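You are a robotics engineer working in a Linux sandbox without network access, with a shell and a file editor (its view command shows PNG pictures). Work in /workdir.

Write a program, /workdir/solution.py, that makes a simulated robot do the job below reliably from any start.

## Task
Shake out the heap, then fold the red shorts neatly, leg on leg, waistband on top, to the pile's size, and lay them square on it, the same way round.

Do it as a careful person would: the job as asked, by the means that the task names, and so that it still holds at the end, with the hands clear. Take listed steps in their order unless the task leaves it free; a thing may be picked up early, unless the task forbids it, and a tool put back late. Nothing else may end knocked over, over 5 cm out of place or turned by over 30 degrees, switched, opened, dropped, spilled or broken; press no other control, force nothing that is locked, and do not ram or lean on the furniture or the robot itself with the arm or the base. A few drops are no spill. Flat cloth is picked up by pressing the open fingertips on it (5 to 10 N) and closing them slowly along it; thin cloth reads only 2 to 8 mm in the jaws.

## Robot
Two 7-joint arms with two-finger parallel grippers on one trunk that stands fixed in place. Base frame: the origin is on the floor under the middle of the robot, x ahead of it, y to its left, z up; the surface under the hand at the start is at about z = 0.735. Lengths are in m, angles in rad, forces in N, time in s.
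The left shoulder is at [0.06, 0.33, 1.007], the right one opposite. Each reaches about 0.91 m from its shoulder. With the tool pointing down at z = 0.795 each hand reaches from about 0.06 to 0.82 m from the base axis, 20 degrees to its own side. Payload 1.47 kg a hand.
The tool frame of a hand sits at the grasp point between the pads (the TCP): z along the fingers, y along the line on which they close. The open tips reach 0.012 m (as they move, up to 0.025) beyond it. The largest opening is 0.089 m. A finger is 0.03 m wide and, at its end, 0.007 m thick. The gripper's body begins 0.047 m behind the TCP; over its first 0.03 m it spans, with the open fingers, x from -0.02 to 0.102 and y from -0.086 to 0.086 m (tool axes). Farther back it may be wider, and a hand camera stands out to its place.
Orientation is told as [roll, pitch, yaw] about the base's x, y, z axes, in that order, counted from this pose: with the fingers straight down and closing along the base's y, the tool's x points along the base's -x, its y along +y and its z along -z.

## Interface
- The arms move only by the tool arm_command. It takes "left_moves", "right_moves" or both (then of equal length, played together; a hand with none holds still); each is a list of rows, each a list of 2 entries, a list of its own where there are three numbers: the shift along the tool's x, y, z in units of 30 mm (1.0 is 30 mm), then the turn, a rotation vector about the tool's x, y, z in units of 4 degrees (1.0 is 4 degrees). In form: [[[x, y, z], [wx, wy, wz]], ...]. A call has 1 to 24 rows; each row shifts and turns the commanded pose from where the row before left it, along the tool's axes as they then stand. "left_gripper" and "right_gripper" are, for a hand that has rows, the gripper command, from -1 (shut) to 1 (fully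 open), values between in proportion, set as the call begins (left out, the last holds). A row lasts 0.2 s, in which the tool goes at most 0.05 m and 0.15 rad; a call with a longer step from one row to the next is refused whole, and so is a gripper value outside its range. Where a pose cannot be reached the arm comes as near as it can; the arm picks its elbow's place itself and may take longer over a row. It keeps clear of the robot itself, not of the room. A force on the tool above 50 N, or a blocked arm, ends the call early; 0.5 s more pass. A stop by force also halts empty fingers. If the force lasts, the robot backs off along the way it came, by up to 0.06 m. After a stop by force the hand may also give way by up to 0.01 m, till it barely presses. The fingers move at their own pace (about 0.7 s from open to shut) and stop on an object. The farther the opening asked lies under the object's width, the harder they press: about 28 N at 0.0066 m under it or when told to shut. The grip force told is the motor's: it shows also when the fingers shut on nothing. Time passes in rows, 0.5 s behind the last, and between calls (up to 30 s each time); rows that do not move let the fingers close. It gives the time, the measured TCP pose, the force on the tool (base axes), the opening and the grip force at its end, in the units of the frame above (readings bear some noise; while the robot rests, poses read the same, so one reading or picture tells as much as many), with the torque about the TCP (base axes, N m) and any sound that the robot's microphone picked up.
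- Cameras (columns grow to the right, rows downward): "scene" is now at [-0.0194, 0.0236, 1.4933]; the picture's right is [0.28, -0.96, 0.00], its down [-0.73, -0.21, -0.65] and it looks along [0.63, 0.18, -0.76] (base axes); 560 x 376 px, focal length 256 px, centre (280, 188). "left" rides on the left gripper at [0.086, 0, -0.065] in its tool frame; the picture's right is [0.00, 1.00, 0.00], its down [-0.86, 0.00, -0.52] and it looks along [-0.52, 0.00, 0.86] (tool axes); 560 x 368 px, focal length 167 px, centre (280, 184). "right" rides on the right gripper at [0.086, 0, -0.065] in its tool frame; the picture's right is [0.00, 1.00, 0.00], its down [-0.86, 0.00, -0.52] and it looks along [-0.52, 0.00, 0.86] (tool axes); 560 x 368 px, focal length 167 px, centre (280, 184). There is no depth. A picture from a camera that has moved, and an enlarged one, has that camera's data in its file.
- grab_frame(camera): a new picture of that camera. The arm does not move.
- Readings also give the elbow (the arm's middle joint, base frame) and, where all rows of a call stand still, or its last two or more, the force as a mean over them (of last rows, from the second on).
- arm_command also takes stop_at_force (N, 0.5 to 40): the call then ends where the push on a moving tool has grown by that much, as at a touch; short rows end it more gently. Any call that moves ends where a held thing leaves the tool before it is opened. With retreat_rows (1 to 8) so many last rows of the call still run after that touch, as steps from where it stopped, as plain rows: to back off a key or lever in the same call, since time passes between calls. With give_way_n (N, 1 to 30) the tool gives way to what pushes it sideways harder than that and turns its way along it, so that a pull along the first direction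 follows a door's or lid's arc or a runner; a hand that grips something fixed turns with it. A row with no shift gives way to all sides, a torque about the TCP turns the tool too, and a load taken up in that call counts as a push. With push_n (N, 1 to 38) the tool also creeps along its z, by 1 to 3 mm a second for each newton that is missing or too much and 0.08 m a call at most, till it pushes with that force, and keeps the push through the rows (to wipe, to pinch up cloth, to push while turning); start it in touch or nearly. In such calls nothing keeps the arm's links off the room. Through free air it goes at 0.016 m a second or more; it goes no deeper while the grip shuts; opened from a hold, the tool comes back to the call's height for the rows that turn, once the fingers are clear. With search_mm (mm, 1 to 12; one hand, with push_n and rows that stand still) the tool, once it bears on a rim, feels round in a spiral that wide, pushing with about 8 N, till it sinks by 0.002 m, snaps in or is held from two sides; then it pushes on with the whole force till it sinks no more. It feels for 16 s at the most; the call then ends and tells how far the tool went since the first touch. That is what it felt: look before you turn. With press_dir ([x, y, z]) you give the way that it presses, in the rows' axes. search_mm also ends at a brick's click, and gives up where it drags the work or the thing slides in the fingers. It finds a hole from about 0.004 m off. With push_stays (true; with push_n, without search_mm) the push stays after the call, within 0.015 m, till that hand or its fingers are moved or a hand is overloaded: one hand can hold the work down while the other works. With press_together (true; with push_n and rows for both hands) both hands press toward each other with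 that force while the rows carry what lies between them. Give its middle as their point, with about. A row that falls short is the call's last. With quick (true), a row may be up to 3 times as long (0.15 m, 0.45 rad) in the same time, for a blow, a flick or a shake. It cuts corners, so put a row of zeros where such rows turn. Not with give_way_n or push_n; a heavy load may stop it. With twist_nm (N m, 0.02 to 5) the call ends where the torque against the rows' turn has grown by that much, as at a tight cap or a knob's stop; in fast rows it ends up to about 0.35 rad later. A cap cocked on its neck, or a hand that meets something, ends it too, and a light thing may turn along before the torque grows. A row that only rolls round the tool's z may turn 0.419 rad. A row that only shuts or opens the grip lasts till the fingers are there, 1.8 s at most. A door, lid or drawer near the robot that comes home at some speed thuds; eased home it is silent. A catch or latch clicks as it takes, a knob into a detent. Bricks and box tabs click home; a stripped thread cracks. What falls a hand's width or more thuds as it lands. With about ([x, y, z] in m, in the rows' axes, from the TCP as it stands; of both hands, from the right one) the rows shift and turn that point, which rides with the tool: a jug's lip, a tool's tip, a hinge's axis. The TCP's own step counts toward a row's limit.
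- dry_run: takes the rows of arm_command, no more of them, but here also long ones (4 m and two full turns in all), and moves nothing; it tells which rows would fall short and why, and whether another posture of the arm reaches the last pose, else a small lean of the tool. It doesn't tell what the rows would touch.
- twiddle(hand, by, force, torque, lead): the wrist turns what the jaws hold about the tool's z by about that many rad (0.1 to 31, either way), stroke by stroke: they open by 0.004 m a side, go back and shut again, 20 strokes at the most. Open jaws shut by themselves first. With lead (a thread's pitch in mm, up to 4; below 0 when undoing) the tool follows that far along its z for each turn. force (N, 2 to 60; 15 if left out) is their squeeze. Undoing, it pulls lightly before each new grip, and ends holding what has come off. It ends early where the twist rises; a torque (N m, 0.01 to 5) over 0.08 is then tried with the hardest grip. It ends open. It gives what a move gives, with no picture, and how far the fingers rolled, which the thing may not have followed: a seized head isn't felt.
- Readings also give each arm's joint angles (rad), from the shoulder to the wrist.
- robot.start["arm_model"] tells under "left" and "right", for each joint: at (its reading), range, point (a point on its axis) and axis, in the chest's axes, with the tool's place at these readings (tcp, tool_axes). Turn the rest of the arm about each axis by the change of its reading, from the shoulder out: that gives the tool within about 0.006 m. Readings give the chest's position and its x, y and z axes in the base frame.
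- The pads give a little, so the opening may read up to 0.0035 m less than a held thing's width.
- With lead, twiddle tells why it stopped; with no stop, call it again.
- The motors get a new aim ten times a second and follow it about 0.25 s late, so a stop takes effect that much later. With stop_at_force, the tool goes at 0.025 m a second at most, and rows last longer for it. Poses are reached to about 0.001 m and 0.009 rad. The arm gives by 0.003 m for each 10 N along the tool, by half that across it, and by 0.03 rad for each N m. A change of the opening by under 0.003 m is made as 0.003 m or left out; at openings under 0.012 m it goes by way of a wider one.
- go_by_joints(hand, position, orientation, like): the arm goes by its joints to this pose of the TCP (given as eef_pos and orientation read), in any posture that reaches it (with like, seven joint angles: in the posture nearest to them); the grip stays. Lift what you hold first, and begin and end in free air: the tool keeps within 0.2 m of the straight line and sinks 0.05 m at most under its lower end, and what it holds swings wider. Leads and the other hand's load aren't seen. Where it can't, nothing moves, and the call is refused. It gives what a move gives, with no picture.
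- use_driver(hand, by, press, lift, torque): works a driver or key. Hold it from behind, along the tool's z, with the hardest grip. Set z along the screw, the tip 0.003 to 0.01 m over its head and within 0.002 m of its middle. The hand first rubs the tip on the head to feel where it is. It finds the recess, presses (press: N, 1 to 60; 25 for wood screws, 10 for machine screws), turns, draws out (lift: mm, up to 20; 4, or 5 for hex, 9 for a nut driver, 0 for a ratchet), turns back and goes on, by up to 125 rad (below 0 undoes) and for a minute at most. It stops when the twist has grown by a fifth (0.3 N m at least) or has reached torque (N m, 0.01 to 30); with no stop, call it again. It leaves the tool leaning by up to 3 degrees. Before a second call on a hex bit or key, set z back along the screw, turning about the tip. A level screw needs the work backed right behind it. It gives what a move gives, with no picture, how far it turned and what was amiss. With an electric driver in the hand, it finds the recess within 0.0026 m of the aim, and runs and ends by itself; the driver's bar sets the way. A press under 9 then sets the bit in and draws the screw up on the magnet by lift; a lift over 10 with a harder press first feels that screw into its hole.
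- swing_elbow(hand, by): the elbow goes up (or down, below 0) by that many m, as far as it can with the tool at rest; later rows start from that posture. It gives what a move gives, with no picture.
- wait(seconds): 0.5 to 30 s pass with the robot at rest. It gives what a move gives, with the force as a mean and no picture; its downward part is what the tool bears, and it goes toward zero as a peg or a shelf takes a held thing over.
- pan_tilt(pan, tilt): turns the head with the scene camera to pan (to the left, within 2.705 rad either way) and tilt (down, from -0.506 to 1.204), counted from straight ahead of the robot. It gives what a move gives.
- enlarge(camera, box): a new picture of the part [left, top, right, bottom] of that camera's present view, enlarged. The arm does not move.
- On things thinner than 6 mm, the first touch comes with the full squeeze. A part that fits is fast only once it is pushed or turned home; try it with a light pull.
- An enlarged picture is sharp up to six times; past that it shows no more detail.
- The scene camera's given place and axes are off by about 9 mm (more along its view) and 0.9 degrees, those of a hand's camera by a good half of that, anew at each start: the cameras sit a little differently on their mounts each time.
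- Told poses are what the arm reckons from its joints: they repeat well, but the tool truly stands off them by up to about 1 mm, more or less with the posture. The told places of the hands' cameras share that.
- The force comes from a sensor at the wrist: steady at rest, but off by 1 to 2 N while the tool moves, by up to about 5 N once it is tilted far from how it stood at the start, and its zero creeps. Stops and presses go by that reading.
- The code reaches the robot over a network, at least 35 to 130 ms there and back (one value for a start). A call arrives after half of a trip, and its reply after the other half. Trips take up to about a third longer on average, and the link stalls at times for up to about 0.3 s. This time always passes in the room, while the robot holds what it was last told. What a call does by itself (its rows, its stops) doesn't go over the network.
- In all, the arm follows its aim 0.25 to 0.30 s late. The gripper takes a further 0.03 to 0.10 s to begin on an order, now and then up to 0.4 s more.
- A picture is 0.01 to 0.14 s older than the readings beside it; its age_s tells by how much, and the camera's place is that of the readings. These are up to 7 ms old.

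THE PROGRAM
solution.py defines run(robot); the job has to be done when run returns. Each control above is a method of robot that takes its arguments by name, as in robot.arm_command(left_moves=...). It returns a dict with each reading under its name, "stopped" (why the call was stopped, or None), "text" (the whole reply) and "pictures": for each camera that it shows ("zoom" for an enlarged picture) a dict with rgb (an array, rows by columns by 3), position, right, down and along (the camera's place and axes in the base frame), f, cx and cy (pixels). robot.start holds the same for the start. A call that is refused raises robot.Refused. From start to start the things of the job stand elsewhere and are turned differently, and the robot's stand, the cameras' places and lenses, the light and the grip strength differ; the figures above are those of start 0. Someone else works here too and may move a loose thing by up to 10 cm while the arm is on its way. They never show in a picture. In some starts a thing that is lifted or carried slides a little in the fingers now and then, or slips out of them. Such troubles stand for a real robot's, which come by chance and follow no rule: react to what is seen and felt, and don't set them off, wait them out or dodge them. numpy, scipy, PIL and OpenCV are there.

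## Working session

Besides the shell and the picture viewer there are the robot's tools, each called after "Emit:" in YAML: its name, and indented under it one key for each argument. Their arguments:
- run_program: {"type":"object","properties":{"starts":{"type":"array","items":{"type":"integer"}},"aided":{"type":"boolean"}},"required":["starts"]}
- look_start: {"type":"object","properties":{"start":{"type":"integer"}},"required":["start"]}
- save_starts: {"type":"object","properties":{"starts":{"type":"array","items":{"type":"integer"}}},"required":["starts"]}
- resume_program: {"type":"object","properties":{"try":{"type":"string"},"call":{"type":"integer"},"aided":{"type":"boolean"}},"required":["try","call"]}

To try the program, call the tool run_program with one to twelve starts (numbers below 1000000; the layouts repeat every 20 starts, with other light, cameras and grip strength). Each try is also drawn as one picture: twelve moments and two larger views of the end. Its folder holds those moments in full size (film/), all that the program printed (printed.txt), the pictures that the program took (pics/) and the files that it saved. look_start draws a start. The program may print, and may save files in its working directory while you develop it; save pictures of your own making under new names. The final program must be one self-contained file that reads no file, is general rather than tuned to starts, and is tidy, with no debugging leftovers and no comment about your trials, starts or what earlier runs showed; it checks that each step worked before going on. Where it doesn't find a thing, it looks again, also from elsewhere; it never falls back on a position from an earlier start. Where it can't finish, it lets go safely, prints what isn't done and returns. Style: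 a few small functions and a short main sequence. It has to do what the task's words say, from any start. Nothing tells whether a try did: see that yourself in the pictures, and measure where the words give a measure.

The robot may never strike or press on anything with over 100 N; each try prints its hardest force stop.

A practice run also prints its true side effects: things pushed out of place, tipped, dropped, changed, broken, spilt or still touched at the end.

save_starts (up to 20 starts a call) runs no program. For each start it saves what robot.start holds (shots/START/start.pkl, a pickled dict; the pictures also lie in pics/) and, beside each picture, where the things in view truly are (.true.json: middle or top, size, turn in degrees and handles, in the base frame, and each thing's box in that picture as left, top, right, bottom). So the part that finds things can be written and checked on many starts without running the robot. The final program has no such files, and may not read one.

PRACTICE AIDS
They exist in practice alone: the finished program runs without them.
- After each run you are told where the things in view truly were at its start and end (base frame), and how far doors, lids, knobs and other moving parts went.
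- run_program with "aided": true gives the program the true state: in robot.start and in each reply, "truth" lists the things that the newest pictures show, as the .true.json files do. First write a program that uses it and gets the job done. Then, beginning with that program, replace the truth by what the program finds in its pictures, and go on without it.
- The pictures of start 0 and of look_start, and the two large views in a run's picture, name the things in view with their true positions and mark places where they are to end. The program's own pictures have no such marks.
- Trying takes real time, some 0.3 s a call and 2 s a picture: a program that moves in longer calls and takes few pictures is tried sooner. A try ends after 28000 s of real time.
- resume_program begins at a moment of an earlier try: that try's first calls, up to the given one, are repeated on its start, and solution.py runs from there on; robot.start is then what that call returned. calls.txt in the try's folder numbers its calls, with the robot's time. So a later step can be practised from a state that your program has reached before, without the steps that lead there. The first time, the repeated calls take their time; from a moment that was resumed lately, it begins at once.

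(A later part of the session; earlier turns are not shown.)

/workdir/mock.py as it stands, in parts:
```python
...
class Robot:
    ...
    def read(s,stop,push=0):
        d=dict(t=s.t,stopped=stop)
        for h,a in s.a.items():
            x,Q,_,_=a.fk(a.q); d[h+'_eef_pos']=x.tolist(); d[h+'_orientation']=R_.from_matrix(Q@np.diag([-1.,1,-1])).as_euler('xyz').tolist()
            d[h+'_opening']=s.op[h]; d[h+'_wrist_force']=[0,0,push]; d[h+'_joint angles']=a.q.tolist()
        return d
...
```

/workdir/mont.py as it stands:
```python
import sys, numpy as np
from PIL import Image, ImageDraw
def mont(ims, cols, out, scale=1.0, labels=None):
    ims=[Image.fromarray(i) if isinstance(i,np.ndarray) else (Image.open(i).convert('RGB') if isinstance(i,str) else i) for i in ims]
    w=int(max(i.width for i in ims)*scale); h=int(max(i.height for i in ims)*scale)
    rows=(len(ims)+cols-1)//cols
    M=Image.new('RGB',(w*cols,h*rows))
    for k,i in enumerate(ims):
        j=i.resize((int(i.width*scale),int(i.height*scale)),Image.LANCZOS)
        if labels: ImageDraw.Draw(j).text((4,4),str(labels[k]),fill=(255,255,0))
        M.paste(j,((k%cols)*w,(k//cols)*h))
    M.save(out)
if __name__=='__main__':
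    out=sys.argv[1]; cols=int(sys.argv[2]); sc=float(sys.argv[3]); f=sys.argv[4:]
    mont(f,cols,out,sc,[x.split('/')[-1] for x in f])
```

```bash
cd /workdir && cat qh.py; python3 qh.py runs/007_start11 0 | head -70; python3 - <<'E'
import re,glob
for r in sorted(glob.glob('runs/007*')):
    L=open(r+'/log.txt').read().split('\n')
    for i,l in enumerate(L):
        if l.startswith('#13 '): print(r[5:],L[i+1].strip())
E
```

```text
import sys,re
L=open(sys.argv[1]+'/log.txt').read().split('\n'); hand=int(sys.argv[2]); last=None
for i,l in enumerate(L):
    if l.startswith('        q'):
        q=eval('['+l[10:].replace('] [','],[')+']')[hand]
        m=re.match(r'#(\d+) \[(.*?)\] t=([\d.]+).*?l:(\[.*?\]).*?r:(\[.*?\])',L[i-1])
        if last is None or max(abs(a-b) for a,b in zip(q,last))>0.25: print(m.group(1),m.group(2)[-26:],m.group(3),[round(x,2) for x in eval(m.group(4+hand))],q); last=q
1 _run_code/_scene/__init__ 1.2 [0.43, 0.18, 1.05, -3.14, 0.0, 0.0] [0.7, -0.3, -0.3, 2.1, -0.1, 1.3, -2.7]
3 ne/__init__/calibrate/move 7.1 [0.45, 0.41, 0.92, -1.18, 0.38, -0.77] [0.5, -0.1, -1.1, 2.4, 0.8, 1.1, -2.3]
7 ne/__init__/calibrate/move 11.2 [0.62, 0.2, 0.93, -1.09, 0.4, -0.8] [0.8, 0.3, -0.8, 2.1, 1.4, 1.0, -2.0]
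10 ne/__init__/calibrate/move 13.6 [0.42, 0.1, 0.93, -1.1, 0.14, -0.68] [0.9, -0.3, -0.5, 2.6, 0.9, 0.6, -1.4]
13 _scene/__init__/park/move 19.0 [0.33, 0.6, 1.02, -0.01, -0.01, -0.0] [-0.1, -0.4, -0.6, 2.2, -0.2, 1.3, -0.6]
17 unfold/grasp_heap/move 23.1 [0.53, 0.12, 0.81, -0.42, -0.0, 0.0] [0.4, 0.4, 0.0, 2.1, -0.0, 0.7, 0.0]
19 unfold/drag_out/move 32.7 [0.48, -0.05, 1.4, 0.0, 0.52, -0.63] [0.5, 0.0, 0.2, 1.1, 0.1, 1.2, 0.7]
21 unfold/drag_out/move 40.0 [0.48, 0.59, 0.78, 0.01, 0.0, -0.31] [-0.1, 0.6, -0.6, 1.9, 0.6, 1.0, -1.1]
24 unfold/pinch/move 44.9 [0.48, 0.21, 0.77, -0.17, -0.01, 0.0] [0.6, 0.3, -0.3, 2.4, 0.2, 0.5, -0.0]
28 unfold/drag_out/move 53.9 [0.48, -0.05, 1.4, -0.0, 0.52, -0.63] [0.7, 0.0, -0.0, 1.1, 0.2, 1.2, 0.7]
30 unfold/drag_out/move 61.1 [0.48, 0.59, 0.78, 0.0, 0.01, -0.3] [0.1, 0.6, -0.8, 1.9, 0.8, 1.1, -1.2]
36 old/spread/shake_taut/move 77.6 [0.56, 0.47, 1.23, 0.0, 0.86, -0.27] [0.4, -0.4, -0.7, 2.0, 0.3, 0.8, -0.5]
40 unfold/spread/move 87.7 [0.34, 0.54, 0.78, 0.01, 0.0, -0.5] [0.2, 0.5, -1.0, 2.3, 0.8, 1.2, -1.4]
46 ners/lay_corner/pinch/move 100.7 [0.68, 0.34, 0.77, 1.47, 0.0, 0.0] [0.7, 1.1, -1.0, 1.5, 1.0, 1.1, 0.9]
51 le_corners/lay_corner/move 108.5 [0.67, 0.06, 0.77, 1.47, 0.0, -0.0] [1.0, 1.1, -0.9, 1.2, 0.9, 1.2, 1.5]
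54 double_corners/park/move 114.9 [0.33, 0.6, 1.02, 0.0, -0.0, -0.0] [1.8, 0.4, -2.7, 2.2, 0.2, 1.3, -0.9]
56 ners/lay_corner/pinch/move 119.0 [0.52, 0.46, 0.77, 1.22, 0.0, 0.01] [2.1, -0.5, -2.4, 2.2, -0.6, 0.7, 1.3]
61 le_corners/lay_corner/move 129.2 [0.31, -0.08, 0.77, 1.22, -0.01, -0.01] [2.0, 0.7, -1.1, 2.1, 0.9, 0.8, 1.6]
64 double_corners/pinch/move 134.4 [0.32, -0.06, 0.77, 0.37, 0.0, 0.0] [1.9, 0.6, -0.9, 2.2, 0.7, 0.7, 0.8]
69 double_corners/move 146.7 [0.37, 0.3, 0.87, -0.23, -0.01, -0.5] [2.4, 0.3, -2.6, 2.6, 0.8, 1.1, -1.0]
75 ay_doubled/shake_taut/move 162.7 [0.53, 0.31, 1.16, -1.1, 0.6, -0.02] [2.4, 0.6, -2.5, 2.2, 0.5, 0.9, -1.5]
80 lay_doubled/move 172.9 [0.37, 0.23, 0.77, -1.1, -0.14, 0.01] [1.7, 0.2, -1.4, 2.6, 0.4, 0.6, -1.1]
83 lay_doubled/park/move 179.8 [0.33, 0.6, 1.02, 0.0, 0.0, -0.0] [1.7, 0.4, -2.6, 2.2, 0.2, 1.3, -1.0]
86 fold_onto_pile/pinch/move 186.6 [0.61, 0.26, 0.88, -2.6, -0.08, -0.04] [2.5, -0.6, -2.2, 1.7, -0.5, 1.2, -2.2]
88 fold_onto_pile/pinch/stay 190.0 [0.62, 0.24, 0.76, -2.72, -0.1, -0.04] [2.7, -0.9, -2.4, 1.7, -0.6, 1.0, -2.2]
93 fold_onto_pile/move 200.4 [0.72, -0.1, 1.05, -2.01, 0.46, -0.48] [3.1, -1.2, -1.6, 1.0, -1.3, 1.1, -1.0]
96 recover/move 212.1 [0.58, 0.08, 1.31, -0.26, 0.48, -0.27] [2.6, -0.6, -1.4, 1.0, -0.9, 1.6, 0.6]
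97 recover/move 216.0 [0.56, 0.11, 0.89, -0.01, 0.0, -0.0] [2.5, -0.9, -1.7, 1.8, -1.0, 1.3, 1.0]
99 recover/park/move 221.5 [0.33, 0.6, 1.02, 0.01, -0.0, -0.0] [1.0, -1.3, -1.0, 2.1, -1.0, 1.9, 0.1]
101 unfold/grasp_heap/move 226.4 [0.59, 0.11, 0.81, -0.4, 0.0, 0.0] [2.6, -1.1, -1.8, 1.7, -1.1, 1.3, 0.6]
103 unfold/drag_out/move 232.6 [0.48, -0.05, 1.4, -0.0, 0.53, -0.63] [2.7, -0.5, -1.3, 1.1, -0.7, 1.3, 1.1]
105 unfold/drag_out/move 239.9 [0.48, 0.59, 0.78, -0.0, -0.0, -0.31] [1.4, -1.6, -1.5, 1.9, -1.3, 1.6, 0.1]
108 unfold/pinch/move 244.1 [0.42, 0.35, 0.77, -0.23, -0.0, 0.0] [1.5, -1.4, -1.6, 2.5, -1.5, 1.5, 0.7]
007_start0 q [0.1, -0.5, -0.7, 2.2, -0.3, 1.3, -0.5] [0.0, -0.4, -0.7, 2.2, -0.3, 1.3, -0.5]
007_start1 q [-0.1, -0.4, -0.6, 2.2, -0.2, 1.3, -0.6] [0.0, -0.4, -0.7, 2.2, -0.3, 1.3, -0.5]
007_start10 q [-0.2, -0.4, -0.5, 2.2, -0.2, 1.3, -0.6] [0.0, -0.4, -0.7, 2.2, -0.3, 1.3, -0.5]
007_start11 q [-0.1, -0.4, -0.6, 2.2, -0.2, 1.3, -0.6] [0.1, -0.4, -0.7, 2.2, -0.3, 1.3, -0.5]
007_start12 q [-0.1, -0.4, -0.6, 2.2, -0.2, 1.3, -0.6] [-2.7, 0.6, 2.2, 2.2, -0.5, 1.4, -0.3]
007_start13 q [-0.1, -0.4, -0.6, 2.2, -0.2, 1.3, -0.6] [0.1, -0.4, -0.7, 2.2, -0.3, 1.3, -0.5]
007_start2 q [0.5, -0.7, -1.0, 2.2, -0.5, 1.4, -0.3] [-0.2, -0.4, -0.5, 2.2, -0.2, 1.3, -0.6]
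007_start3 q [-0.1, -0.4, -0.6, 2.2, -0.2, 1.3, -0.6] [0.3, -0.5, -0.8, 2.2, -0.4, 1.3, -0.4]
007_start4 q [-0.1, -0.4, -0.6, 2.2, -0.2, 1.3, -0.6] [0.1, -0.4, -0.7, 2.2, -0.3, 1.3, -0.5]
007_start5 q [0.0, -0.4, -0.7, 2.2, -0.3, 1.3, -0.5] [0.3, -0.6, -0.9, 2.2, -0.4, 1.3, -0.4]
007_start6 q [-0.2, -0.4, -0.5, 2.2, -0.2, 1.3, -0.6] [-0.2, -0.4, -0.5, 2.2, -0.2, 1.3, -0.6]
007_start7 q [-0.3, -0.4, -0.4, 2.2, -0.1, 1.3, -0.7] [-0.0, -0.4, -0.6, 2.2, -0.3, 1.3, -0.6]
```

```bash
cd /workdir && python3 sl.py 7 0.72 'runs/007_start0/look0[3-9]*' 'runs/007_start2/look0[3-8]*' 'runs/007_start3/look0[3-9]*' 'runs/007_start4/look0[3-9]*' 'runs/007_start4/look10*' 'runs/007_start10/look0[3-9]*' 'runs/007_start10/look10*'  'runs/007_start6/look0[3-8]*'
```

```text
(no output)
```

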